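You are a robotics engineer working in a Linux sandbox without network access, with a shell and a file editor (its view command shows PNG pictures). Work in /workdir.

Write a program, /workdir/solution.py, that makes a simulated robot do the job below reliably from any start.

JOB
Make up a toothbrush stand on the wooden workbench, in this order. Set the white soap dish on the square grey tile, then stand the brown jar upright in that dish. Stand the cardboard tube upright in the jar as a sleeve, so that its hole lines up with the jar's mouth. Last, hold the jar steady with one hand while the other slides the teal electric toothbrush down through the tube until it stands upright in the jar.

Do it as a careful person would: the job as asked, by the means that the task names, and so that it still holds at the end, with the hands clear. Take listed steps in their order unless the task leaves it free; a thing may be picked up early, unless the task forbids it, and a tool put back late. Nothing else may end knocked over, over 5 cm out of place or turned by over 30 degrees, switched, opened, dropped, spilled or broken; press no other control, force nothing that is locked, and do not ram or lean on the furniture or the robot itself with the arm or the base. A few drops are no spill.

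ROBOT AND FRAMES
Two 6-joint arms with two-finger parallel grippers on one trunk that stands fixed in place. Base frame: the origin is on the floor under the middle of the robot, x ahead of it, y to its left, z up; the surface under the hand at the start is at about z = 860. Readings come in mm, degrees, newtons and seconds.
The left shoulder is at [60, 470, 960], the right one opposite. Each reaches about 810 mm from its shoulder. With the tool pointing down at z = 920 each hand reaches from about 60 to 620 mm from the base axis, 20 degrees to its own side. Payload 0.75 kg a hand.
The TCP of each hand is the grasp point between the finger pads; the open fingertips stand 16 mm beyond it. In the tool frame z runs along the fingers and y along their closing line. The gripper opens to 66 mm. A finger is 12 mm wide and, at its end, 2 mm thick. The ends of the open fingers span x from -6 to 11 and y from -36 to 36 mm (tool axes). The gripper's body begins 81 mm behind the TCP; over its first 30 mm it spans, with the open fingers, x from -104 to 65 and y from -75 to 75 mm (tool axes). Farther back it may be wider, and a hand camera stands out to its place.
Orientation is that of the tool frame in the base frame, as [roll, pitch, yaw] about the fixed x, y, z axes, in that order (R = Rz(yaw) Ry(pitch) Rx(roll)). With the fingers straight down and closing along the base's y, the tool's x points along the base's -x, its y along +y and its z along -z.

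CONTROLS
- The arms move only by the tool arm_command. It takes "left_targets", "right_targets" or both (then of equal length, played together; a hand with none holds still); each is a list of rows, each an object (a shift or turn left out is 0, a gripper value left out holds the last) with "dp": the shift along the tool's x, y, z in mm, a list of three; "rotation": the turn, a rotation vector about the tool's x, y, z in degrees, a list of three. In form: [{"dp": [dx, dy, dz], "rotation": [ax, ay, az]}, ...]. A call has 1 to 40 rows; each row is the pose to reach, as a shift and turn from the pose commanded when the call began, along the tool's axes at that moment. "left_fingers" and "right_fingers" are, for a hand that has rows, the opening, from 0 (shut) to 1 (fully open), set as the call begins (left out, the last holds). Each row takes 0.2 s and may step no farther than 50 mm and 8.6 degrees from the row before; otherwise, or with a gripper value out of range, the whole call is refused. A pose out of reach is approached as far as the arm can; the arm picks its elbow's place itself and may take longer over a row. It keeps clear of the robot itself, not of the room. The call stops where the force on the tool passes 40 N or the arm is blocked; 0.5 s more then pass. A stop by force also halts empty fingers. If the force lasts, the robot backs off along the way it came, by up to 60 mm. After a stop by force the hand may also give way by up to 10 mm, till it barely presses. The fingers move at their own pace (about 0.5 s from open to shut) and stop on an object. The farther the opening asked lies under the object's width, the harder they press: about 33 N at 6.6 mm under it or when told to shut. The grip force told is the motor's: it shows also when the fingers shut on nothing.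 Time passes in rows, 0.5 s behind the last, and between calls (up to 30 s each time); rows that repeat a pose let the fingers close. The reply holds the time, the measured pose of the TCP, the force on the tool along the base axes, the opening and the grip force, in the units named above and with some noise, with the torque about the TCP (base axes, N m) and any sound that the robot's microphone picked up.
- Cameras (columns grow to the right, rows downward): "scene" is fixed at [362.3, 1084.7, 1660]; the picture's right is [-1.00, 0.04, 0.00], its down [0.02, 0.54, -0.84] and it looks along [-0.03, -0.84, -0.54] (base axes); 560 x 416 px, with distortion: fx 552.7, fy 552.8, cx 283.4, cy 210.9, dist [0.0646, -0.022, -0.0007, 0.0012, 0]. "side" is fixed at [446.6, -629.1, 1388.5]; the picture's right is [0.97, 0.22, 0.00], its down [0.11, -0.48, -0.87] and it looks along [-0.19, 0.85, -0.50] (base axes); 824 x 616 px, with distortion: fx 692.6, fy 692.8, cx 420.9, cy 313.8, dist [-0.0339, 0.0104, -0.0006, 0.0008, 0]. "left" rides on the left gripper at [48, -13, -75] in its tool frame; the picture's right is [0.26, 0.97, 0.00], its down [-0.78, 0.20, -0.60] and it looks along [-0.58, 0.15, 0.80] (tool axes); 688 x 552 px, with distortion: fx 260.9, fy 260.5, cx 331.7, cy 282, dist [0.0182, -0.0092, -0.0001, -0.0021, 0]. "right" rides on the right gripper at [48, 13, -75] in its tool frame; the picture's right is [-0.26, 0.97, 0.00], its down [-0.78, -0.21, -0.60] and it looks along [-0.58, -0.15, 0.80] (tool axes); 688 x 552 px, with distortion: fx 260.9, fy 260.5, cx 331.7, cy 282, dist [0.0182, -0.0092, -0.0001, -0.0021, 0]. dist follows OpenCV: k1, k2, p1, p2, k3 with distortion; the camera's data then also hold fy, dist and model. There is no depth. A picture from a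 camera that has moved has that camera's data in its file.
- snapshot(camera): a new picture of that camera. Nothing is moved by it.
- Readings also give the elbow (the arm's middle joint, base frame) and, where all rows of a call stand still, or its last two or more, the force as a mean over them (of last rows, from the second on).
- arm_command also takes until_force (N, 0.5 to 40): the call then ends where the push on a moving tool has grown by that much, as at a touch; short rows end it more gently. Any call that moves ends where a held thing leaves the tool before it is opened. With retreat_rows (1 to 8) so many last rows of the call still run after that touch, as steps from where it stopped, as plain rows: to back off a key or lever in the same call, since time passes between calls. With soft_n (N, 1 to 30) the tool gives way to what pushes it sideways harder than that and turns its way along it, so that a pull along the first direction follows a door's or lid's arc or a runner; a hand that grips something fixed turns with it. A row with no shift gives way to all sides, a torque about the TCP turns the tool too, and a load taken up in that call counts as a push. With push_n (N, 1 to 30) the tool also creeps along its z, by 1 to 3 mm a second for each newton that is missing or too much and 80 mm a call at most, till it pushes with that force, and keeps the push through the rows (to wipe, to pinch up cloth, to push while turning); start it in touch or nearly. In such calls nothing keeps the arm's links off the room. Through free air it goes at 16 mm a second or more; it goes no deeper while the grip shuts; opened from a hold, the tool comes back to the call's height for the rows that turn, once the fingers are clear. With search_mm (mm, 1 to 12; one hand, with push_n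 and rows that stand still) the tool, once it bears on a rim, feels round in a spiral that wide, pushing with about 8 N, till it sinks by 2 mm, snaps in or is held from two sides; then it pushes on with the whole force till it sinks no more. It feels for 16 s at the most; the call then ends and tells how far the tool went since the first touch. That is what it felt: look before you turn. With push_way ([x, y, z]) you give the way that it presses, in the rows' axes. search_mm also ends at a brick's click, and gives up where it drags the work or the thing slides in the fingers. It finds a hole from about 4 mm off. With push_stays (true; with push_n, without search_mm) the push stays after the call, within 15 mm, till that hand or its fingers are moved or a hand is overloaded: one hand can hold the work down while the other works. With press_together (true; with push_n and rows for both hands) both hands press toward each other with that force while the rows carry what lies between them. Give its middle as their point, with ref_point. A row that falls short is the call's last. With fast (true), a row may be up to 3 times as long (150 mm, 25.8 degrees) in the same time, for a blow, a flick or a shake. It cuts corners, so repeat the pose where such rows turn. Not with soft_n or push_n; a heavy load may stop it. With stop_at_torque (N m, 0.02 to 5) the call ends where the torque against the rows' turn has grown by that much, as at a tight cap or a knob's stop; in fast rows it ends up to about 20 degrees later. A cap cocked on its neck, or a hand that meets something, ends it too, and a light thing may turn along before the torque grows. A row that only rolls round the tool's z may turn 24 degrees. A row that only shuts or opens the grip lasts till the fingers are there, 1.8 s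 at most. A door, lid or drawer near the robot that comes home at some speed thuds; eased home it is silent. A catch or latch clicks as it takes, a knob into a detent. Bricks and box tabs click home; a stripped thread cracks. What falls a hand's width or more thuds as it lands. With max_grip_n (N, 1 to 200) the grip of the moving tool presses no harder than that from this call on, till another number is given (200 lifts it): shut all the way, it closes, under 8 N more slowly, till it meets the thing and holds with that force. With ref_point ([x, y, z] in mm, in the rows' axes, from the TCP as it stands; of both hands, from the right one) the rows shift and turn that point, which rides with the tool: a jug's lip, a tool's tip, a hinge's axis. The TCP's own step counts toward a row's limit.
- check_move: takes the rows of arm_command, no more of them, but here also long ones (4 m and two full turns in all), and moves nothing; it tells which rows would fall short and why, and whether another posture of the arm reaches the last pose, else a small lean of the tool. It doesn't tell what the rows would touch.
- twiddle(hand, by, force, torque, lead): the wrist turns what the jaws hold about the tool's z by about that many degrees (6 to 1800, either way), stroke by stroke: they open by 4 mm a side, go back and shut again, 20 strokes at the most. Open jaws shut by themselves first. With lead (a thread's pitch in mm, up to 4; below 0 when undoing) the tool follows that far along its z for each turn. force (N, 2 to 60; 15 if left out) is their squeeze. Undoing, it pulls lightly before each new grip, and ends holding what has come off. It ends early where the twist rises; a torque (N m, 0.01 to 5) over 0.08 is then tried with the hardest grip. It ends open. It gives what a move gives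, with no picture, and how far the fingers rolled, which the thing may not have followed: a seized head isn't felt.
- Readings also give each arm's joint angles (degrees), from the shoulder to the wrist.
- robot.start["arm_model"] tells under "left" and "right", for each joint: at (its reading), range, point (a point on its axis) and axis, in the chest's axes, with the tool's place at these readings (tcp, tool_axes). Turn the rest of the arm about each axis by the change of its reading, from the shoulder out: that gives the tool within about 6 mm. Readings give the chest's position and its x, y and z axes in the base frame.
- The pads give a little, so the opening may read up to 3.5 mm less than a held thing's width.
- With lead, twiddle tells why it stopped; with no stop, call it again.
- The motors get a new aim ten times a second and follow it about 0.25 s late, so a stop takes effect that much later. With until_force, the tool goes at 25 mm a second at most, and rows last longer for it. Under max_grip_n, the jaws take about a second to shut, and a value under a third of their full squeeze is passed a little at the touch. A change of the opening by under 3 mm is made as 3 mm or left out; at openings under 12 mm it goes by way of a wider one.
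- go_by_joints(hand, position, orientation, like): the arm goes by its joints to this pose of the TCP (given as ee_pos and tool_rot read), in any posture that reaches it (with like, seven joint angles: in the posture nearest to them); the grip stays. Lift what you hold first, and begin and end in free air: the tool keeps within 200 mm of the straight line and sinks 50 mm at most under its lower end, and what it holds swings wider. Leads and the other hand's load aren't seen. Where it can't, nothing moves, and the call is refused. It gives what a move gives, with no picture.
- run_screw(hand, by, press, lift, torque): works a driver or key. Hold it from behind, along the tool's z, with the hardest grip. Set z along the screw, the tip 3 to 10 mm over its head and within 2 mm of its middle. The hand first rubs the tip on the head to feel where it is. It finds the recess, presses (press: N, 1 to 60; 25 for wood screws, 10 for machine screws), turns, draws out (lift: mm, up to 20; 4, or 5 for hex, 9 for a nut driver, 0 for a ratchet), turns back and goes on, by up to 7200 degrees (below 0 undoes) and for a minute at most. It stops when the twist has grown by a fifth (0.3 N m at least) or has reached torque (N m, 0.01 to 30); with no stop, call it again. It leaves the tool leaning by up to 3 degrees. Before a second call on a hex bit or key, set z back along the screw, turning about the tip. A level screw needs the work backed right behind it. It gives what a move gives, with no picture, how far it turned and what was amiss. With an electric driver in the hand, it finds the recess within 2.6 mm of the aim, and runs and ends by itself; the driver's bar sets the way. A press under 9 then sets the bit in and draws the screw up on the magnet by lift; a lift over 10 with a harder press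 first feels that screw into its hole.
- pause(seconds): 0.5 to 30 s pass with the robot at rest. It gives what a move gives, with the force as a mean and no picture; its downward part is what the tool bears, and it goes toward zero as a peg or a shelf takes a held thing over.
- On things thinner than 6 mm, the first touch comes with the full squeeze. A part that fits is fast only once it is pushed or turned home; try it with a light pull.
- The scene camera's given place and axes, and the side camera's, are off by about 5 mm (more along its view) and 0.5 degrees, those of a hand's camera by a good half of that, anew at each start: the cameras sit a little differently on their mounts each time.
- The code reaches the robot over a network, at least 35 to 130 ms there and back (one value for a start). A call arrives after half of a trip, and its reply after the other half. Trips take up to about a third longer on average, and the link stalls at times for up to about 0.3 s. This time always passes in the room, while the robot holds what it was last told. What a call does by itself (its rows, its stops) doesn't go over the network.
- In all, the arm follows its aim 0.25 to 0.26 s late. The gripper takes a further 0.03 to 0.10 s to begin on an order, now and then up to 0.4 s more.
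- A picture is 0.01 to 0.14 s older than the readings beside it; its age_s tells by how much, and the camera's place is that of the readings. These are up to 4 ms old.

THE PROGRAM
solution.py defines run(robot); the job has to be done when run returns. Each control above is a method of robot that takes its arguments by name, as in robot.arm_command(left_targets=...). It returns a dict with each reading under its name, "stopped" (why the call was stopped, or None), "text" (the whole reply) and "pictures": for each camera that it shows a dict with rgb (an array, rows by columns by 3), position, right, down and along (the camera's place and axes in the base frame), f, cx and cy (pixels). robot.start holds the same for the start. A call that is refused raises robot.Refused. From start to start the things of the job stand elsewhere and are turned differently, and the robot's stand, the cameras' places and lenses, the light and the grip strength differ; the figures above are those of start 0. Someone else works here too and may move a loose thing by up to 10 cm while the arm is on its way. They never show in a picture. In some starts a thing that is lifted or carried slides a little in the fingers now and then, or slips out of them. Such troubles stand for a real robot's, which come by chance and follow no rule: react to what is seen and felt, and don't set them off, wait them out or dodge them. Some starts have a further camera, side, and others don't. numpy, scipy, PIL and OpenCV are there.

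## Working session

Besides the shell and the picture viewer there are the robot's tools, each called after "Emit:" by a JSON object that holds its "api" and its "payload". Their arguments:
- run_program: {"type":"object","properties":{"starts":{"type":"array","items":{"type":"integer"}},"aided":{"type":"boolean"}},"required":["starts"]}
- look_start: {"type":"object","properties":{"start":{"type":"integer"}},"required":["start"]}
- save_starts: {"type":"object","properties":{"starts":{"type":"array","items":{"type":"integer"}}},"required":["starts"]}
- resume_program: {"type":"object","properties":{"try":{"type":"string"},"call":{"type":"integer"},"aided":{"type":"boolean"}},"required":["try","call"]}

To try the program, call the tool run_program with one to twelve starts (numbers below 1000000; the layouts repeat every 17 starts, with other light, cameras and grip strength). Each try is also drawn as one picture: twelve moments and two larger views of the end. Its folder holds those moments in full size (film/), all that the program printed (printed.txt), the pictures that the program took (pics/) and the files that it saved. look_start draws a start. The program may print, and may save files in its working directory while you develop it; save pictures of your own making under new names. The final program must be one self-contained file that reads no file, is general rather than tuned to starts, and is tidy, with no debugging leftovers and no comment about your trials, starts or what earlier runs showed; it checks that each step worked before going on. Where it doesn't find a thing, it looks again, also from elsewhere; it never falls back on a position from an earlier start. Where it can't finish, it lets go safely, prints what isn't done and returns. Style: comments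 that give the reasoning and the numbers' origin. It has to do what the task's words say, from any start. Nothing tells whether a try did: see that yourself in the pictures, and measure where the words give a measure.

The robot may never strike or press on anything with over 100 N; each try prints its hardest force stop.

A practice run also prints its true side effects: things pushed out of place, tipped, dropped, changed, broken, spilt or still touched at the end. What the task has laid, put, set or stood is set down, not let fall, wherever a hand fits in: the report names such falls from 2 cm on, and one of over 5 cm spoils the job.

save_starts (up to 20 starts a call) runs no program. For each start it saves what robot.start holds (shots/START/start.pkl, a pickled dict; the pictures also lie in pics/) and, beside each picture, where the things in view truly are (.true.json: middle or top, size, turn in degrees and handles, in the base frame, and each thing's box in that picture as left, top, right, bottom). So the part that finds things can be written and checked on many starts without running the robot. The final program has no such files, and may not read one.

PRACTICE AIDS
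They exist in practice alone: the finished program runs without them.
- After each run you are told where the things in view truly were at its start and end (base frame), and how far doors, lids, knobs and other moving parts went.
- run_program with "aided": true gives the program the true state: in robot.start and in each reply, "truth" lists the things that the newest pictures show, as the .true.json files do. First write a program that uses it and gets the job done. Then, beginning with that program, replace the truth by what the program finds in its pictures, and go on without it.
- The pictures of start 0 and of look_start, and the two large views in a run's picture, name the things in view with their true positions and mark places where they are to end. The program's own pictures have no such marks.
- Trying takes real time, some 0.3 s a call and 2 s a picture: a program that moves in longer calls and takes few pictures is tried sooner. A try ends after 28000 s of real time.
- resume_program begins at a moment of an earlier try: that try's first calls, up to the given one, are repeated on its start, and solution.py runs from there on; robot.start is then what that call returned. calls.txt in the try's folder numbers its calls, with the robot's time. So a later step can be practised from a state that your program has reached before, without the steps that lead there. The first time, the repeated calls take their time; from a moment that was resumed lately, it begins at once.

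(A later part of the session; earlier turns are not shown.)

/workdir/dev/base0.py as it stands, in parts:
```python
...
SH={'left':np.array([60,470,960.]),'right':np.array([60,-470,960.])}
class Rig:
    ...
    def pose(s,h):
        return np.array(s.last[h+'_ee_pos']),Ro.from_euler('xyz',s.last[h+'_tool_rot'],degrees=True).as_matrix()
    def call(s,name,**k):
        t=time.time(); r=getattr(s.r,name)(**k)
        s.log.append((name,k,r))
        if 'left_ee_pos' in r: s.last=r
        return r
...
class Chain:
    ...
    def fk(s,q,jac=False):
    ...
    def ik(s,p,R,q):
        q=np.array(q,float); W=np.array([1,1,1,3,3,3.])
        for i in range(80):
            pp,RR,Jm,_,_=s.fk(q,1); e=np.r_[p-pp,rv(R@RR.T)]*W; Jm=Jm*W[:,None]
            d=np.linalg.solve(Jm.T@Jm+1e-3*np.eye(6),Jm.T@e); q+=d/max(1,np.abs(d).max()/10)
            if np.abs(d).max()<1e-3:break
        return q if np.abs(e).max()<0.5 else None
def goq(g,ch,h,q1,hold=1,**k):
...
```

View /tmp/m1.png

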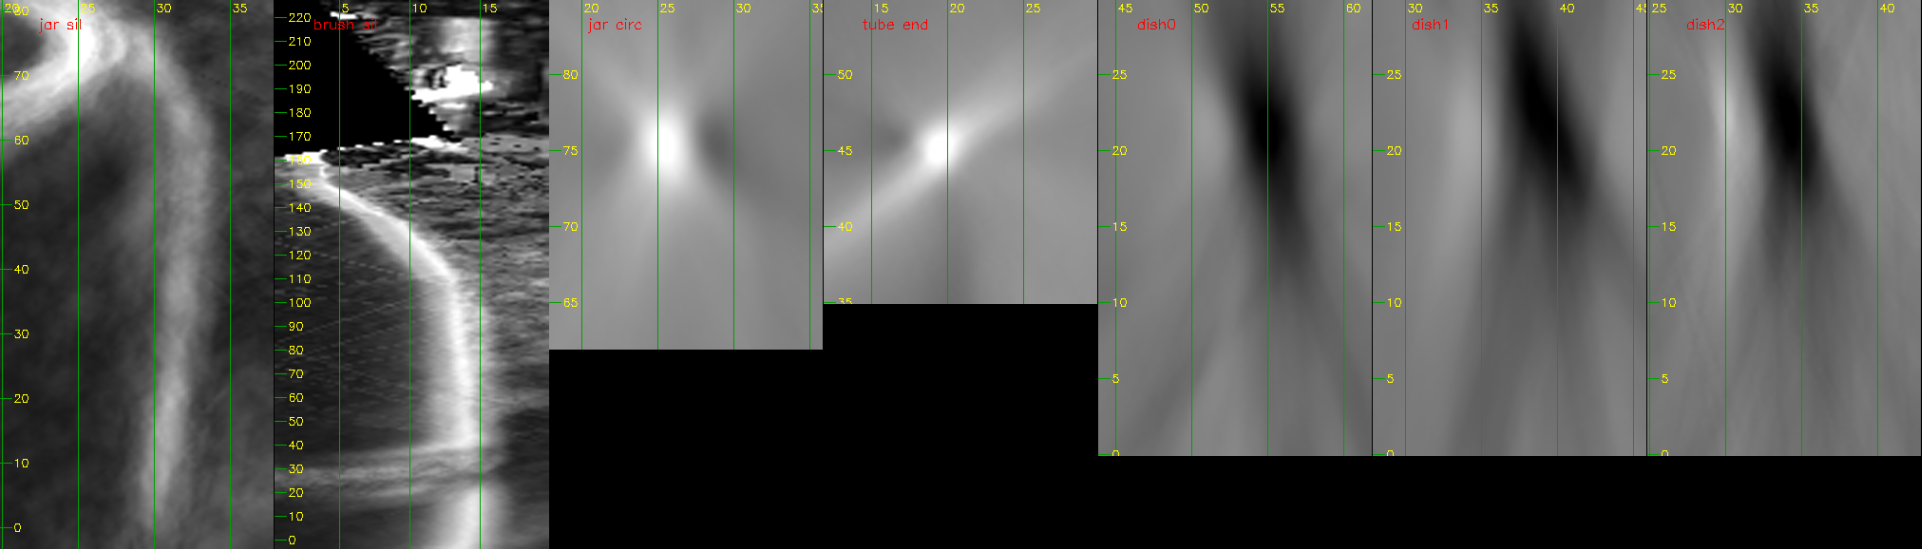

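```bash
cd /workdir; cat dev/base0.py > solution.py; cat >> solution.py <<'E'
def run(robot):
    g=Rig(robot); np.set_printoptions(suppress=True,linewidth=200)
    import io,contextlib
    D=[]
    try:
      with contextlib.redirect_stdout(io.StringIO()):
        ch={h:Chain(robot.start,h) for h in SH}; g.q={h:ch[h].q0.copy() for h in SH}
        rng=np.random.default_rng(1)
        for h in('right',):
            c=ch[h]; q=np.array([30,10,65,0,70,10.]); p,R=c.fk(q)
            r=g.call('go_by_joints',hand=h,position=p.tolist(),orientation=Ro.from_matrix(R).as_euler('xyz',degrees=True).tolist(),like=np.insert(q,2,0).tolist())
            g.cmd[h]=(p,R); g.q[h]=q
            def rec(tag):
                D.append((tag,g.last['clock'],g.q[h].copy(),c.ik(*g.pose(h),np.array(g.last[h+'_joint angles'])[J]),g.last[h+'_contact_force']))
            rec('gbj')
            for t in(1,3): g.call('pause',seconds=t); rec('pause')
            for q in([40,25,65,10,50,10.],[30,-20,125,-30,30,100.]):
                q=np.array(q); goq(g,c,h,q,hold=0); rec('big'); g.call('pause',seconds=1); rec('pause')
                for sg in(1,-1,1):
                    for k in range(9 if sg<0 else 7):
                        q=q+sg*np.array([.15,.4,.3,.2,.2,.2]); goq(g,c,h,q,hold=0); rec('step')
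                g.call('pause',seconds=3); rec('pause')
            for k in range(40):
                q=np.array([rng.uniform(20,45),rng.uniform(-25,50),rng.uniform(20,130),rng.uniform(-60,60),rng.uniform(25,80),rng.uniform(-100,100)])
                for it in range(100):
                    p,R=c.fk(q)
                    if 1030<p[2]<1200 and p[0]<470: break
                    q[:3]=[rng.uniform(40,65),rng.uniform(-25,55),rng.uniform(20,130)]; q[4]=rng.uniform(25,80)
                if min(c.fk(g.q[h]+(q-g.q[h])*t)[0][2] for t in np.linspace(0,1,9))<1010 or c.fk(q)[0][1]>0: continue
                goq(g,c,h,q,hold=0); rec('big')
                for m in range(2):
                    q=q+rng.choice([-1,1],6)*[1,3,3,2,2,2]; goq(g,c,h,q,hold=0); rec('small')
    finally: pickle.dump(D,open('fr.pkl','wb'))
E
```

```text
(no output)
```

Emit:
{"api": "run_program", "payload": {"starts": [2,12]}}

```text
start 2: the program ran to its end; ended at 169 s after 130 calls; force stops 0; side effects: none; picture: runs/004_start2/film.png
truly, at the start (base frame, mm): soap dish middle [270.0, -57.0, 871.0], turned 98.0 degrees; spare floor tile middle [301.0, 162.0, 864.0], turned 180.0 degrees; refill jar middle [434.0, -23.0, 897.0], turned -70.0 degrees; cardboard roll core middle [375.0, 320.0, 880.0], turned 90.0 degrees; electric toothbrush middle [497.0, 443.0, 971.0], turned -75.0 degrees; jaw of peg one middle [294.0, -485.0, 865.0], turned to -0.0 degrees (shut 0.0, open 16.0); spring clothes peg middle [301.0, -491.0, 865.0], turned -103.0 degrees; jaw of peg four middle [334.0, -486.0, 865.0], turned to -0.0 degrees (shut 0.0, open 16.0); spring clothes peg middle [341.0, -491.0, 865.0], turned -99.0 degrees; jaw of peg two middle [294.0, -586.0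, 865.0], turned to -0.0 degrees (shut 0.0, open 16.0); spring clothes peg middle [301.0, -591.0, 865.0], turned -98.0 degrees; jaw of peg five middle [334.0, -586.0, 865.0], turned to -0.0 degrees (shut 0.0, open 16.0); spring clothes peg middle [341.0, -591.0, 865.0], turned -98.0 degrees; spring clothes peg middle [301.0, -691.0, 865.0], turned -90.0 degrees; jaw of peg three middle [293.0, -686.0, 865.0], turned to -0.0 degrees (shut 0.0, open 16.0); jaw of peg six middle [333.0, -687.0, 865.0], turned to -0.0 degrees (shut 0.0, open 16.0)
truly, at the end (base frame, mm): soap dish middle [270.0, -57.0, 871.0], turned 98.0 degrees; spare floor tile middle [301.0, 162.0, 864.0], turned 180.0 degrees; refill jar middle [434.0, -23.0, 897.0], turned -70.0 degrees; cardboard roll core middle [375.0, 320.0, 880.0], turned 90.0 degrees; electric toothbrush middle [497.0, 443.0, 971.0], turned -75.0 degrees; soap blank middle [547.0, -220.0, 869.0], turned -62.0 degrees; travel soap case lid middle [525.0, -330.0, 891.0], turned to -0.0 degrees (shut 0.0, open 100.0); soap blank middle [562.0, -135.0, 869.0], turned -103.0 degrees; travel soap case middle [527.0, -330.0, 874.0], turned -90.0 degrees; jaw of peg one middle [294.0, -485.0, 865.0], turned to -0.0 degrees (shut 0.0, open 16.0); spring clothes peg middle [301.0, -491.0, 865.0], turned -103.0 degrees; jaw of peg four middle [334.0, -486.0, 865.0], turned to -0.0 degrees (shut 0.0, open 16.0); soap blank middle [537.0, -25.0, 869.0], turned -126.0 degrees; spring clothes peg middle [341.0, -491.0, 865.0], turned -99.0 degrees; bobbin middle [592.0, -320.0, 866.0], turned -90.0 degrees; soap end middle [571.0, 200.0, 865.0], turned -114.0 degrees
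truly, parts that move: jaw of peg one turns from 0 (shut) to 16 (open) degrees: -0 at the start, -0 to -0 on the way, -0 at the end; jaw of peg four turns from 0 (shut) to 16 (open) degrees: -0 at the start, -0 to -0 on the way, -0 at the end; jaw of peg two turns from 0 (shut) to 16 (open) degrees: -0 at the start, -0 to -0 on the way, -0 at the end; jaw of peg five turns from 0 (shut) to 16 (open) degrees: -0 at the start, -0 to -0 on the way, -0 at the end; jaw of peg three turns from 0 (shut) to 16 (open) degrees: -0 at the start, -0 to -0 on the way, -0 at the end; jaw of peg six turns from 0 (shut) to 16 (open) degrees: -0 at the start, -0 to -0 on the way, -0 at the end; soap press lever turns from 0 (shut) to 62 (open) degrees: -0 at the start, -0 to -0 on the way, -0 at the end; travel soap case lid turns from 0 (shut) to 100 (open) degrees: -0 at the start, -0 to -0 on the way, -0 at the end

start 12: the program ran to its end; ended at 167 s after 130 calls; force stops 0; side effects: none; picture: runs/004_start12/film.png
truly, at the start (base frame, mm): soap dish middle [357.0, -177.0, 871.0], turned -22.0 degrees; spare floor tile middle [486.0, 56.0, 864.0], turned 81.0 degrees; refill jar middle [499.0, -230.0, 897.0], turned -38.0 degrees; cardboard roll core middle [425.0, 220.0, 880.0], turned 90.0 degrees; electric toothbrush middle [466.0, 359.0, 971.0], turned 108.0 degrees; soap blank middle [587.0, -125.0, 869.0], turned -126.0 degrees; soap end middle [621.0, 100.0, 865.0], turned -114.0 degrees; soap blank middle [612.0, -235.0, 869.0], turned -103.0 degrees; soap end middle [630.0, 40.0, 865.0], turned -64.0 degrees; soap blank middle [597.0, -320.0, 869.0], turned -62.0 degrees; soap end middle [632.0, -20.0, 865.0], turned -69.0 degrees
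truly, at the end (base frame, mm): soap dish middle [357.0, -177.0, 871.0], turned -22.0 degrees; spare floor tile middle [486.0, 56.0, 864.0], turned 81.0 degrees; refill jar middle [499.0, -230.0, 897.0], turned -38.0 degrees; cardboard roll core middle [425.0, 220.0, 880.0], turned 90.0 degrees; electric toothbrush middle [466.0, 359.0, 971.0], turned 108.0 degrees; soap blank middle [587.0, -125.0, 869.0], turned -126.0 degrees; soap blank middle [612.0, -235.0, 869.0], turned -103.0 degrees; soap blank middle [597.0, -320.0, 869.0], turned -62.0 degrees; thimbles drawer middle [528.0, -235.0, 710.0], slid to 0.0 (shut 0.0, open 296.0); travel soap case lid middle [575.0, -430.0, 891.0], turned to -0.0 degrees (shut 0.0, open 100.0); soap end middle [621.0, 100.0, 865.0], turned -114.0 degrees; soap end middle [632.0, -20.0, 865.0], turned -69.0 degrees; travel soap case middle [577.0, -430.0, 874.0], turned -90.0 degrees; soap end middle [630.0, 40.0, 865.0], turned -64.0 degrees; jaw of peg one middle [344.0, -585.0, 865.0], turned to -0.0 degrees (shut 0.0, open 16.0); spring clothes peg middle [351.0, -591.0, 865.0], turned -103.0 degrees
truly, parts that move: soap press lever turns from 0 (shut) to 62 (open) degrees: -0 at the start, -0 to -0 on the way, -0 at the end; travel soap case lid turns from 0 (shut) to 100 (open) degrees: -0 at the start, -0 to -0 on the way, -0 at the end; soap press die slides from 0 (shut) to 28 (open) mm: 0 at the start, 0 to 0 on the way, 0 at the end; soap press tray slides from 0 (shut) to 85 (open) mm: 0 at the start, 0 to 0 on the way, 0 at the end; soap mill crank turns from 0 (shut) to 360 (open) degrees: 0 at the start, 0 to 0 on the way, 0 at the end; soap flake drawer slides from 0 (shut) to 82 (open) mm: 0 at the start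, 0 to 0 on the way, 0 at the end; jaw of peg four turns from 0 (shut) to 16 (open) degrees: -0 at the start, -0 to -0 on the way, -0 at the end; jaw of peg one turns from 0 (shut) to 16 (open) degrees: -0 at the start, -0 to -0 on the way, -0 at the end
```

```bash
cd /workdir; ls; ls dev runs; cat dev/base0.py; cat solution.py | tail -60
```

```text
ba.py
ba1.pkl
ba13.pkl
ba7.pkl
ba8.pkl
dev
err.pkl
fing.pkl
kin.py
lay.py
m.py
mont.py
mounts.pkl
pics
runs
shots
solution.py
start0
t1.py
t10.py
t2.py
t3.py
t4.py
t5.py
t6.py
t7.py
t8.py
t9.py
util.py
dev:
base0.py

runs:
002_start4
003_start1
003_start13
003_start7
003_start8
004_start12
004_start2
import numpy as np, pickle, time, os
from scipy.spatial.transform import Rotation as Ro
R0=np.diag([-1.,1,-1])
def rot(v): return Ro.from_rotvec(np.radians(v)).as_matrix()
def rv(R): return np.degrees(Ro.from_matrix(R).as_rotvec())
def ori(az,tilt=0,roll=0): return rot([0,0,az])@rot([0,-tilt,0])@R0@rot([0,0,roll])
SH={'left':np.array([60,470,960.]),'right':np.array([60,-470,960.])}
class Rig:
    def __init__(s,robot):
        s.r=robot; s.last=robot.start; s.log=[('start',{},robot.start)]
        s.cmd={h:s.pose(h) for h in('left','right')}
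    def pose(s,h):
        return np.array(s.last[h+'_ee_pos']),Ro.from_euler('xyz',s.last[h+'_tool_rot'],degrees=True).as_matrix()
    def call(s,name,**k):
        t=time.time(); r=getattr(s.r,name)(**k)
        s.log.append((name,k,r))
        if 'left_ee_pos' in r: s.last=r
        return r
    def go(s,h,p,R,step=35,ang=7,hold=1,**k):
        p=np.array(p,float); p0,Rc=s.cmd[h]
        d=Rc.T@(p-p0); w=rv(Rc.T@R)
        n=int(max(1,np.ceil(np.linalg.norm(d)/step),np.ceil(np.linalg.norm(w)/ang)))
        rows=[{'dp':(d*i/n).tolist(),'rotation':(w*i/n).tolist()} for i in range(1,n+1)]
        rows+=[rows[-1]]*hold
        r=s.call('arm_command',**{h+'_targets':rows},**k)
        s.cmd[h]=(p,R)
        pm,Rm=s.pose(h)
        print(h,'go',p.round(0),'err',(pm-p).round(1),rv(Rm@R.T).round(1),'F',r[h+'_contact_force'],'w',r[h+'_gripper_width'],r['stopped'],list(r.get('pictures',{})),r['clock'])
        return r
    def snap(s,c): return s.call('snapshot',camera=c)
    def save(s): pickle.dump(s.log,open('log.pkl','wb'))
def truth(r):
    return {t['name']:t for t in r['truth']}
J=[0,1,3,4,5,6]
class Chain:
    def __init__(s,start,h):
        m=start['arm_model'][h]; c=np.array([0,0,960.])
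        s.q0=np.array(m['at'])[J]; s.pt=np.array(m['point'])[J]+c; a=np.array(m['axis'])[J]; s.ax=a/np.linalg.norm(a,axis=1)[:,None]
        s.p=np.array(m['tcp'])+c; R=np.array(m['tool_axes']).T; u,_,v=np.linalg.svd(R); s.R=u@v
        s.lim=np.array(m['range'])[J]
    def fk(s,q,jac=False):
        R=np.eye(3); t=np.zeros(3); A=[];P=[]
        for k in range(6):
            A.append(R@s.ax[k]); P.append(R@s.pt[k]+t)
            Rk=rot(s.ax[k]*(q[k]-s.q0[k])); t=t+R@(s.pt[k]-Rk@s.pt[k]); R=R@Rk
        p=R@s.p+t
        if not jac: return p,R@s.R
        A=np.array(A);P=np.array(P)
        return p,R@s.R,np.vstack([np.cross(A,p-P).T*np.pi/180,A.T]),A,P
    def ik(s,p,R,q):
        q=np.array(q,float); W=np.array([1,1,1,3,3,3.])
        for i in range(80):
            pp,RR,Jm,_,_=s.fk(q,1); e=np.r_[p-pp,rv(R@RR.T)]*W; Jm=Jm*W[:,None]
            d=np.linalg.solve(Jm.T@Jm+1e-3*np.eye(6),Jm.T@e); q+=d/max(1,np.abs(d).max()/10)
            if np.abs(d).max()<1e-3:break
        return q if np.abs(e).max()<0.5 else None
def goq(g,ch,h,q1,hold=1,**k):
    q0=g.q[h]; p0,Rc=g.cmd[h]
    for n in range(1,39):
        P=[ch.fk(q0+(q1-q0)*i/n) for i in range(n+1)]; P[0]=(p0,Rc)
        if all(np.linalg.norm(a[0]-b[0])<40 and np.linalg.norm(rv(a[1].T@b[1]))<8.2 for a,b in zip(P,P[1:])) and np.abs(q1-q0).max()/n<12: break
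    rows=[{'dp':(Rc.T@(p-p0)).tolist(),'rotation':rv(Rc.T@R).tolist()} for p,R in P[1:]]
    r=g.call('arm_command',**{h+'_targets':rows+[rows[-1]]*hold},**k)
    g.cmd[h]=P[-1]; g.q[h]=q1
    print(h,n,q1.round(0),'lag',(q1-np.array(r[h+'_joint angles'])[J]).round(2),r['stopped'])
    return r
        s.lim=np.array(m['range'])[J]
    def fk(s,q,jac=False):
        R=np.eye(3); t=np.zeros(3); A=[];P=[]
        for k in range(6):
            A.append(R@s.ax[k]); P.append(R@s.pt[k]+t)
            Rk=rot(s.ax[k]*(q[k]-s.q0[k])); t=t+R@(s.pt[k]-Rk@s.pt[k]); R=R@Rk
        p=R@s.p+t
        if not jac: return p,R@s.R
        A=np.array(A);P=np.array(P)
        return p,R@s.R,np.vstack([np.cross(A,p-P).T*np.pi/180,A.T]),A,P
    def ik(s,p,R,q):
        q=np.array(q,float); W=np.array([1,1,1,3,3,3.])
        for i in range(80):
            pp,RR,Jm,_,_=s.fk(q,1); e=np.r_[p-pp,rv(R@RR.T)]*W; Jm=Jm*W[:,None]
            d=np.linalg.solve(Jm.T@Jm+1e-3*np.eye(6),Jm.T@e); q+=d/max(1,np.abs(d).max()/10)
            if np.abs(d).max()<1e-3:break
        return q if np.abs(e).max()<0.5 else None
def goq(g,ch,h,q1,hold=1,**k):
    q0=g.q[h]; p0,Rc=g.cmd[h]
    for n in range(1,39):
        P=[ch.fk(q0+(q1-q0)*i/n) for i in range(n+1)]; P[0]=(p0,Rc)
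        if all(np.linalg.norm(a[0]-b[0])<40 and np.linalg.norm(rv(a[1].T@b[1]))<8.2 for a,b in zip(P,P[1:])) and np.abs(q1-q0).max()/n<12: break
    rows=[{'dp':(Rc.T@(p-p0)).tolist(),'rotation':rv(Rc.T@R).tolist()} for p,R in P[1:]]
    r=g.call('arm_command',**{h+'_targets':rows+[rows[-1]]*hold},**k)
    g.cmd[h]=P[-1]; g.q[h]=q1
    print(h,n,q1.round(0),'lag',(q1-np.array(r[h+'_joint angles'])[J]).round(2),r['stopped'])
    return r
def run(robot):
    g=Rig(robot); np.set_printoptions(suppress=True,linewidth=200)
    import io,contextlib
    D=[]
    try:
      with contextlib.redirect_stdout(io.StringIO()):
        ch={h:Chain(robot.start,h) for h in SH}; g.q={h:ch[h].q0.copy() for h in SH}
        rng=np.random.default_rng(1)
        for h in('right',):
            c=ch[h]; q=np.array([30,10,65,0,70,10.]); p,R=c.fk(q)
            r=g.call('go_by_joints',hand=h,position=p.tolist(),orientation=Ro.from_matrix(R).as_euler('xyz',degrees=True).tolist(),like=np.insert(q,2,0).tolist())
            g.cmd[h]=(p,R); g.q[h]=q
            def rec(tag):
                D.append((tag,g.last['clock'],g.q[h].copy(),c.ik(*g.pose(h),np.array(g.last[h+'_joint angles'])[J]),g.last[h+'_contact_force']))
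            rec('gbj')
            for t in(1,3): g.call('pause',seconds=t); rec('pause')
            for q in([40,25,65,10,50,10.],[30,-20,125,-30,30,100.]):
                q=np.array(q); goq(g,c,h,q,hold=0); rec('big'); g.call('pause',seconds=1); rec('pause')
                for sg in(1,-1,1):
                    for k in range(9 if sg<0 else 7):
                        q=q+sg*np.array([.15,.4,.3,.2,.2,.2]); goq(g,c,h,q,hold=0); rec('step')
                g.call('pause',seconds=3); rec('pause')
            for k in range(40):
                q=np.array([rng.uniform(20,45),rng.uniform(-25,50),rng.uniform(20,130),rng.uniform(-60,60),rng.uniform(25,80),rng.uniform(-100,100)])
                for it in range(100):
                    p,R=c.fk(q)
                    if 1030<p[2]<1200 and p[0]<470: break
                    q[:3]=[rng.uniform(40,65),rng.uniform(-25,55),rng.uniform(20,130)]; q[4]=rng.uniform(25,80)
                if min(c.fk(g.q[h]+(q-g.q[h])*t)[0][2] for t in np.linspace(0,1,9))<1010 or c.fk(q)[0][1]>0: continue
                goq(g,c,h,q,hold=0); rec('big')
                for m in range(2):
                    q=q+rng.choice([-1,1],6)*[1,3,3,2,2,2]; goq(g,c,h,q,hold=0); rec('small')
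    finally: pickle.dump(D,open('fr.pkl','wb'))
```

```bash
cd /workdir; cat util.py kin.py mont.py m.py; cat ba.py
```

```text
import numpy as np,cv2,pickle,json,glob
from scipy.spatial.transform import Rotation as Ro
from mont import mont
def rot(v): return Ro.from_rotvec(np.radians(v)).as_matrix()
def rv(R): return np.degrees(Ro.from_matrix(R).as_rotvec())
def camR(p):
    R=np.array([p['right'],p['down'],p['along']]).T
    u,_,v=np.linalg.svd(R); return u@v
def proj(p,X,R=None,t=None):
    R=camR(p) if R is None else R; t=np.array(p['position']) if t is None else t
    c=(np.asarray(X,float)-t)@R; z=np.maximum(c[...,2],1e-3); x=c[...,0]/z; y=c[...,1]/z
    k1,k2,p1,p2,k3=p['dist']; r2=np.minimum(x*x+y*y,4); k=1+k1*r2+k2*r2*r2
    return np.stack([p['f']*(x*k+2*p1*x*y+p2*(r2+2*x*x))+p['cx'],p['fy']*(y*k+p1*(r2+2*y*y)+2*p2*x*y)+p['cy']],-1)
def ring(c,r,ax=(0,0,1),n=48):
    ax=np.array(ax,float); u=np.cross(ax,[0.1,0.9,0.3]);u/=np.linalg.norm(u);v=np.cross(ax,u)
    a=np.linspace(0,2*np.pi,n)[:,None]; return np.array(c)+r*(np.cos(a)*u+np.sin(a)*v)
def rrect(c,yaw,a,b,r,z):
    P=[]
    for k,(sx,sy) in enumerate([(1,1),(-1,1),(-1,-1),(1,-1)]):
        for t in np.linspace(k*np.pi/2,(k+1)*np.pi/2,6): P.append([sx*(a-r)+r*np.cos(t),sy*(b-r)+r*np.sin(t),0])
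    P=np.array(P+P[:1]); P=np.vstack([np.linspace(P[i],P[i+1],5) for i in range(len(P)-1)])
    return P@rot([0,0,yaw]).T+[c[0],c[1],z]
def curves(T):
    C=[]
    t=T['spare floor tile']; C.append(rrect(t['centre'],t['yaw'],74,74,0,868))
    t=T['soap dish']; C.append(rrect(t['centre'],t['yaw'],55,39,14,882))
    c=T['refill jar']['centre']; C+= [ring([c[0],c[1],935],27),ring([c[0],c[1],860],28),ring([c[0],c[1],900],31)]
    c=np.array(T['cardboard roll core']['centre']); C+=[ring(c+[45,0,0],20.5,(1,0,0)),ring(c-[45,0,0],20.5,(1,0,0))]
    c=T['electric toothbrush']['centre']; C+=[ring([c[0],c[1],860],14),np.linspace([c[0],c[1],860],[c[0],c[1],1082],10)]
    return C
def draw(p,C,R=None,t=None,im=None,col=(0,255,0),s=1):
    if im is None:
        im=p['rgb'][:,:,::-1].copy()
        if s!=1: im=cv2.resize(im,None,fx=s,fy=s,interpolation=cv2.INTER_CUBIC)
    for c in C:
        uv=(proj(p,c,R,t)+.5)*s-.5
        if np.abs(uv).max()<5000*s: cv2.polylines(im,[np.int32(uv*16)],False,col,1,cv2.LINE_AA,4)
    return im
def loadlog(d):
    L=pickle.load(open(d+'/log.pkl','rb')); out=[]; last=None
    for i,(n,k,r) in enumerate(L):
        if 'left_ee_pos' in r: last=r
        for c,p in r.get('pictures',{}).items(): out.append(dict(i=i,cam=c,p=p,read=last,truth=r.get('truth')))
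    return L,out
def shot(s):
    st=pickle.load(open(f'shots/{s}/start.pkl','rb')); T={}
    for f in glob.glob(f'shots/{s}/pics/*.true.json'):
        for t in json.load(open(f))['things']: T[t['name']]=t
    return st,T
from util import *
J=[0,1,3,4,5,6]
class Chain:
    def __init__(s,start,h):
        m=start['arm_model'][h]; c=np.array([0,0,960.])
        s.q0=np.array(m['at'])[J]; s.pt=np.array(m['point'])[J]+c; a=np.array(m['axis'])[J]; s.ax=a/np.linalg.norm(a,axis=1)[:,None]
        s.p=np.array(m['tcp'])+c; R=np.array(m['tool_axes']).T; u,_,v=np.linalg.svd(R); s.R=u@v
    def fk(s,q,jac=False):
        R=np.eye(3); t=np.zeros(3); A=[];P=[]
        for k in range(6):
            A.append(R@s.ax[k]); P.append(R@s.pt[k]+t)
            Rk=rot(s.ax[k]*(q[k]-s.q0[k])); t=t+R@(s.pt[k]-Rk@s.pt[k]); R=R@Rk
        p=R@s.p+t
        if not jac: return p,R@s.R
        A=np.array(A);P=np.array(P)
        return p,R@s.R,np.vstack([np.cross(A,p-P).T*np.pi/180,A.T]),A,P
    def ik(s,p,R,q):
        q=np.array(q,float); W=np.array([1,1,1,3,3,3.])
        for i in range(60):
            pp,RR,Jm,_,_=s.fk(q,1); e=np.r_[p-pp,rv(R@RR.T)]*W; Jm=Jm*W[:,None]
            d=np.linalg.solve(Jm.T@Jm+1e-3*np.eye(6),Jm.T@e); q+=d/max(1,np.abs(d).max()/10)
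            if np.abs(d).max()<1e-4:break
        return q
def pose(r,h): return np.array(r[h+'_ee_pos']),Ro.from_euler('xyz',r[h+'_tool_rot'],degrees=True).as_matrix()
import pickle,sys,numpy as np,cv2
def mont(ims,cols,scale=1.0):
    h=max(i.shape[0] for i in ims);w=max(i.shape[1] for i in ims)
    rows=(len(ims)+cols-1)//cols
    M=np.zeros((rows*h,cols*w,3),np.uint8)
    for k,i in enumerate(ims):
        r,c=divmod(k,cols);M[r*h:r*h+i.shape[0],c*w:c*w+i.shape[1]]=i
    if scale!=1: M=cv2.resize(M,None,fx=scale,fy=scale,interpolation=cv2.INTER_AREA if scale<1 else cv2.INTER_CUBIC)
    return M
if __name__=='__main__':
    cam=sys.argv[1];ss=[int(a) for a in sys.argv[2].split(',')]
    ims=[]
    for s in ss:
        st=pickle.load(open(f'shots/{s}/start.pkl','rb'))
        im=st['pictures'][cam]['rgb'][:,:,::-1].copy()
        cv2.putText(im,str(s),(5,25),0,0.8,(0,255,255),2)
        ims.append(im)
    cv2.imwrite('/tmp/m.png',mont(ims,int(sys.argv[3]),float(sys.argv[4])))
import sys,cv2,glob,os
from mont import mont
# usage: m.py out cols scale files...
ims=[]
for f in sys.argv[4:]:
    im=cv2.imread(f); cv2.putText(im,os.path.basename(f)[:-4],(5,18),0,0.55,(0,255,255),1); ims.append(im)
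cv2.imwrite(sys.argv[1],mont(ims,int(sys.argv[2]),float(sys.argv[3])))
from kin import *
import sys
from scipy.ndimage import map_coordinates
np.set_printoptions(suppress=True,precision=2,linewidth=200)
M=pickle.load(open('mounts.pkl','rb')); FP,FM=pickle.load(open('fing.pkl','rb'))
HULLS=[np.array([[9.1,.4,17.3],[-.7,0,16],[-27,7.3,-56],[20,26,-39],[-27,30,-56],[22,7,-42]]),
       np.array([[22,7,-40],[28,8,-48],[29,8,-57],[24,8,-68],[-18,8,-62],[-18,8,-85],[22,26,-40],[28,30,-48],[29,30,-57],[24,30,-68],[-18,30,-62]])]
def fmask(p,h,w,x):
    m=np.zeros(p['rgb'].shape[:2],np.uint8); t,R=M[h]
    for H in HULLS:
        for sg in(-1,1):
            uv=proj(p,H*[1,sg,1]+[0,sg*w/2,0],rot(x[3:])@R,t+x[:3]); cv2.fillConvexPoly(m,cv2.convexHull(np.int32(np.clip(uv,-3000,3000))),1)
    return cv2.dilate(m,np.ones((7,7),np.uint8))
PX=1.5
xs=np.arange(200,640,PX); ys=np.arange(-450,550,PX)
G=np.stack(list(np.meshgrid(xs,ys,indexing='ij'))+[np.full((len(xs),len(ys)),860.)],-1)
def rays(p,uv):
    x=cv2.undistortPoints(np.array(uv,float).reshape(-1,1,2),np.array([[p['f'],0,p['cx']],[0,p['fy'],p['cy']],[0,0,1]]),p['dist']).reshape(-1,2)
    return np.c_[x,np.ones(len(x))]
def omask(v,T):
    p=v['p']; m=np.zeros(p['rgb'].shape[:2],np.uint8); c=T['refill jar']['centre']; u=np.array(T['cardboard roll core']['centre'])
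    for X in(np.vstack([ring([c[0],c[1],935],40),ring([c[0],c[1],860],40)]),np.vstack([ring(u+[52,0,0],28,(1,0,0)),ring(u-[52,0,0],28,(1,0,0))])):
        if ((X-v['t'])@v['R'][:,2]).min()>5: cv2.fillConvexPoly(m,cv2.convexHull(np.int32(np.clip(proj(p,X,v['R'],v['t']),-3000,3000))),1)
    return m
def rect(v,T):
    p=v['p']; uv=proj(p,G,v['R'],v['t']).astype(np.float32); c=(G-v['t'])@v['R']
    src=cv2.GaussianBlur(p['rgb'].astype(np.float32),(0,0),.7)
    im=cv2.remap(src,uv[...,0],uv[...,1],cv2.INTER_LINEAR)
    ok=cv2.remap(1-(v['mask']|omask(v,T)),uv[...,0],uv[...,1],cv2.INTER_NEAREST)>0
    d=np.linalg.norm(c,axis=-1); ok&=(c[...,2]>.45*d)&((v['t'][2]-860)/d>.25)&(c[...,2]**2/p['f']/(v['t'][2]-860)<6)
    l=np.log(im+6); ch=np.stack([l[...,0]-l[...,1],l[...,1]-l[...,2]],-1); ch=cv2.GaussianBlur(ch,(0,0),1.5)
    w=ok&(ch[...,0]>.15)&(ch[...,1]>.15); med=np.median(ch[w],0)
    bad=(ch[...,0]<.62*med[0])|(ch[...,1]<.5*med[1])|(im.mean(2)<25)
    bad=cv2.morphologyEx((bad|~ok).astype(np.uint8),cv2.MORPH_OPEN,np.ones((7,7),np.uint8))
    ok&=cv2.dilate(bad,np.ones((9,9),np.uint8))==0
    g=l[...,1]; k=ok.astype(np.float32); bl=lambda s:cv2.GaussianBlur(g*k,(0,0),s)/(cv2.GaussianBlur(k,(0,0),s)+1e-4)
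    b=np.tanh((bl(1.0)-bl(4))/.06)*k
    return b,ok
def match(a,b,reach,H=14):
    (A,ma),(B,mb)=a,b; both=cv2.blur((ma&mb).astype(np.float32),(2*H+1,2*H+1)); out=[]
    e=H+reach
    for i in range(e,A.shape[0]-e,H+4):
        for j in range(e,A.shape[1]-e,H+4):
            if both[i,j]<.7: continue
            t=A[i-H:i+H+1,j-H:j+H+1]; s=cv2.matchTemplate(B[i-e:i+e+1,j-e:j+e+1],t,cv2.TM_CCOEFF_NORMED)
            y,x=np.unravel_index(s.argmax(),s.shape); c=s[y,x]
            if c<.6 or min(y,x)<1 or max(y,x)>2*reach-1: continue
            g=np.array([s[y+1,x]-s[y-1,x],s[y,x+1]-s[y,x-1]])/2; xy=(s[y+1,x+1]+s[y-1,x-1]-s[y+1,x-1]-s[y-1,x+1])/4
            Hs=-np.array([[s[y+1,x]+s[y-1,x]-2*c,xy],[xy,s[y,x+1]+s[y,x-1]-2*c]])
            if np.linalg.eigvalsh(Hs)[0]<.004: continue
            d=np.clip(np.linalg.solve(Hs,g),-1,1)+[y-reach,x-reach]
            info=np.linalg.inv(np.linalg.inv(Hs*6/(1.05-c))+np.eye(2)*.08)/PX**2
            out.append((G[i,j],G[i,j]+np.r_[d*PX,0],np.linalg.cholesky(info).T))
    return out
def hit(v,d,z=860):
    w=d@v['R'].T; s=(z-v['t'][2])/w[:,2]; X=v['t']+w*s[:,None]
    Pm=np.eye(3)[None]-w[:,:,None]/w[:,2,None,None]*np.array([0,0,1.])   # slide along the ray
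    a=X-v['t']; S=np.stack([np.cross(e,a) for e in np.eye(3)],-1)*np.pi/180
    return X,np.concatenate([Pm,Pm@S],-1)[:,:2]
def edges(v,T,reach):
    p=v['p']; out=[]
    g=v.setdefault('g',None)
    if g is None:
        l=np.log(cv2.GaussianBlur(p['rgb'].astype(np.float32),(0,0),.7)+15); g=v['g']=l[...,2]-.5*l[...,0]
    t=T['spare floor tile']; s=np.linspace(-66,66,14)
    for k in range(4):
        Rz=rot([0,0,t['yaw']+90*k]); X=np.c_[np.full(14,74.),s,np.zeros(14)]@Rz.T+[*t['centre'][:2],868]; n=Rz[:,0]
        o=np.arange(-reach,reach+.01,.25); Q=X[:,None]+o[None,:,None]*n
        def S(Q):
            uv=proj(p,Q,v['R'],v['t']); return map_coordinates(g,[uv[...,1],uv[...,0]],order=1,mode='nearest'),map_coordinates(v['mask'],[uv[...,1],uv[...,0]],order=0,cval=1)
        a,ma=S(Q-n*.8);b,mb=S(Q+n*.8); d=a-b; k=d.argmax(1); ok=(d.max(1)>.05)&(ma.max(1)==0)&((X-v['t'])@v['R'][:,2]>30)
        if ok.any(): out.append((((X+o[k][:,None]*n-v['t'])@v['R'])[ok],n[:2],X[0,:2]@n[:2]))
    return out
def run(s):
    L,V=loadlog(f'runs/003_start{s}'); T={t['name']:t for t in L[0][2]['truth']}
    V=[v for v in V[4:] if v['cam'] in('scene','side') or (v['read'][v['cam']+'_gripper_width']>60 and v['i']>6)]
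    for v in V:
        h=v['cam']; p=v['p']; v['R']=camR(p); v['t']=np.array(p['position']); v['mask']=np.zeros(p['rgb'].shape[:2],np.uint8)
        if h in M:
            x=FM[(s,h)]; t,R=M[h]; Rt=v['R']@R.T; v['tool']=(v['t']-Rt@t,Rt); v['mount']=(t+x[:3],rot(x[3:])@R)
            v['t']=v['t']+Rt@x[:3]; v['R']=Rt@v['mount'][1]; v['mask']=fmask(p,h,66,x)
        v['R0'],v['t0']=v['R'],v['t']
    for reach in(16,8,4,3):
        RC=[rect(v,{**T,**{t['name']:t for t in v['truth']}}) for v in V]; PM=[]
        for i in range(len(V)):
            for j in range(i):
                if reach>8 and j>1 and i-j>3: continue
                m=match(RC[j],RC[i],reach)
                if len(m)>3: PM.append((j,i,(np.array([a[0] for a in m])-V[j]['t'])@V[j]['R'],(np.array([a[1] for a in m])-V[i]['t'])@V[i]['R'],np.array([a[2] for a in m])))
        E=[edges(v,T,reach*.8) if reach<10 else [] for v in V]
        for c in np.geomspace(reach*2,1.5,8):
            n=6*len(V); H=np.zeros((n,n)); b=np.zeros(n); res=[]
            for k,v in enumerate(V):
                W=1/np.array([8,8,8,3,3,3.] if v['cam'] in M else [4,4,4,.4,.4,.4])**2; sl=slice(6*k,6*k+6)
                H[sl,sl]+=np.diag(W); b[sl]-=W*np.r_[v['t']-v['t0'],rv(v['R']@v['R0'].T)]
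                for d,nn,off in E[k]:
                    X,Jx=hit(v,d,868); r=(X[:,:2]@nn-off)/.7; Jr=np.einsum('i,nij->nj',nn,Jx)/.7; w=1/(1+(r/c)**2)**2*(1 if v['cam'] in M else .2)
                    H[sl,sl]+=Jr.T@(Jr*w[:,None]); b[sl]-=Jr.T@(r*w)
            for j,i,dj,di,W in PM:
                Xj,Jj=hit(V[j],dj); Xi,Ji=hit(V[i],di); r=np.einsum('nab,nb->na',W,(Xj-Xi)[:,:2]); Jr=W@np.concatenate([Jj,-Ji],-1)
                w=1/(1+(r**2).sum(1)/c**2)**2*.15; res.append(np.linalg.norm((Xj-Xi),axis=1)); ix=np.r_[6*j:6*j+6,6*i:6*i+6]
                H[np.ix_(ix,ix)]+=np.einsum('nai,naj,n->ij',Jr,Jr,w); b[ix]-=np.einsum('nai,na,n->i',Jr,r,w)
            d=np.linalg.solve(H,b).reshape(-1,6)
            for v,x in zip(V,d): v['t']=v['t']+x[:3]; v['R']=rot(x[3:])@v['R']
        res=np.concatenate(res); print(s,reach,len(res),np.percentile(res,[25,50,75,90]),flush=True)
    C=np.linalg.inv(H)
    for k,v in enumerate(V): v['cov']=C[6*k:6*k+6,6*k:6*k+6]
    pickle.dump((L[0][2],T,V),open(f'ba{s}.pkl','wb'))
    cv2.imwrite(f'/tmp/r{s}.png',mont([np.uint8(np.dstack([RC[k][0]*120+128*RC[k][1]]*3).clip(0,255)) for k in(0,1,4,6,8,10,20,24,28)],3,.8))
if __name__=='__main__':
    for s in sys.argv[1:]: run(int(s))
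```

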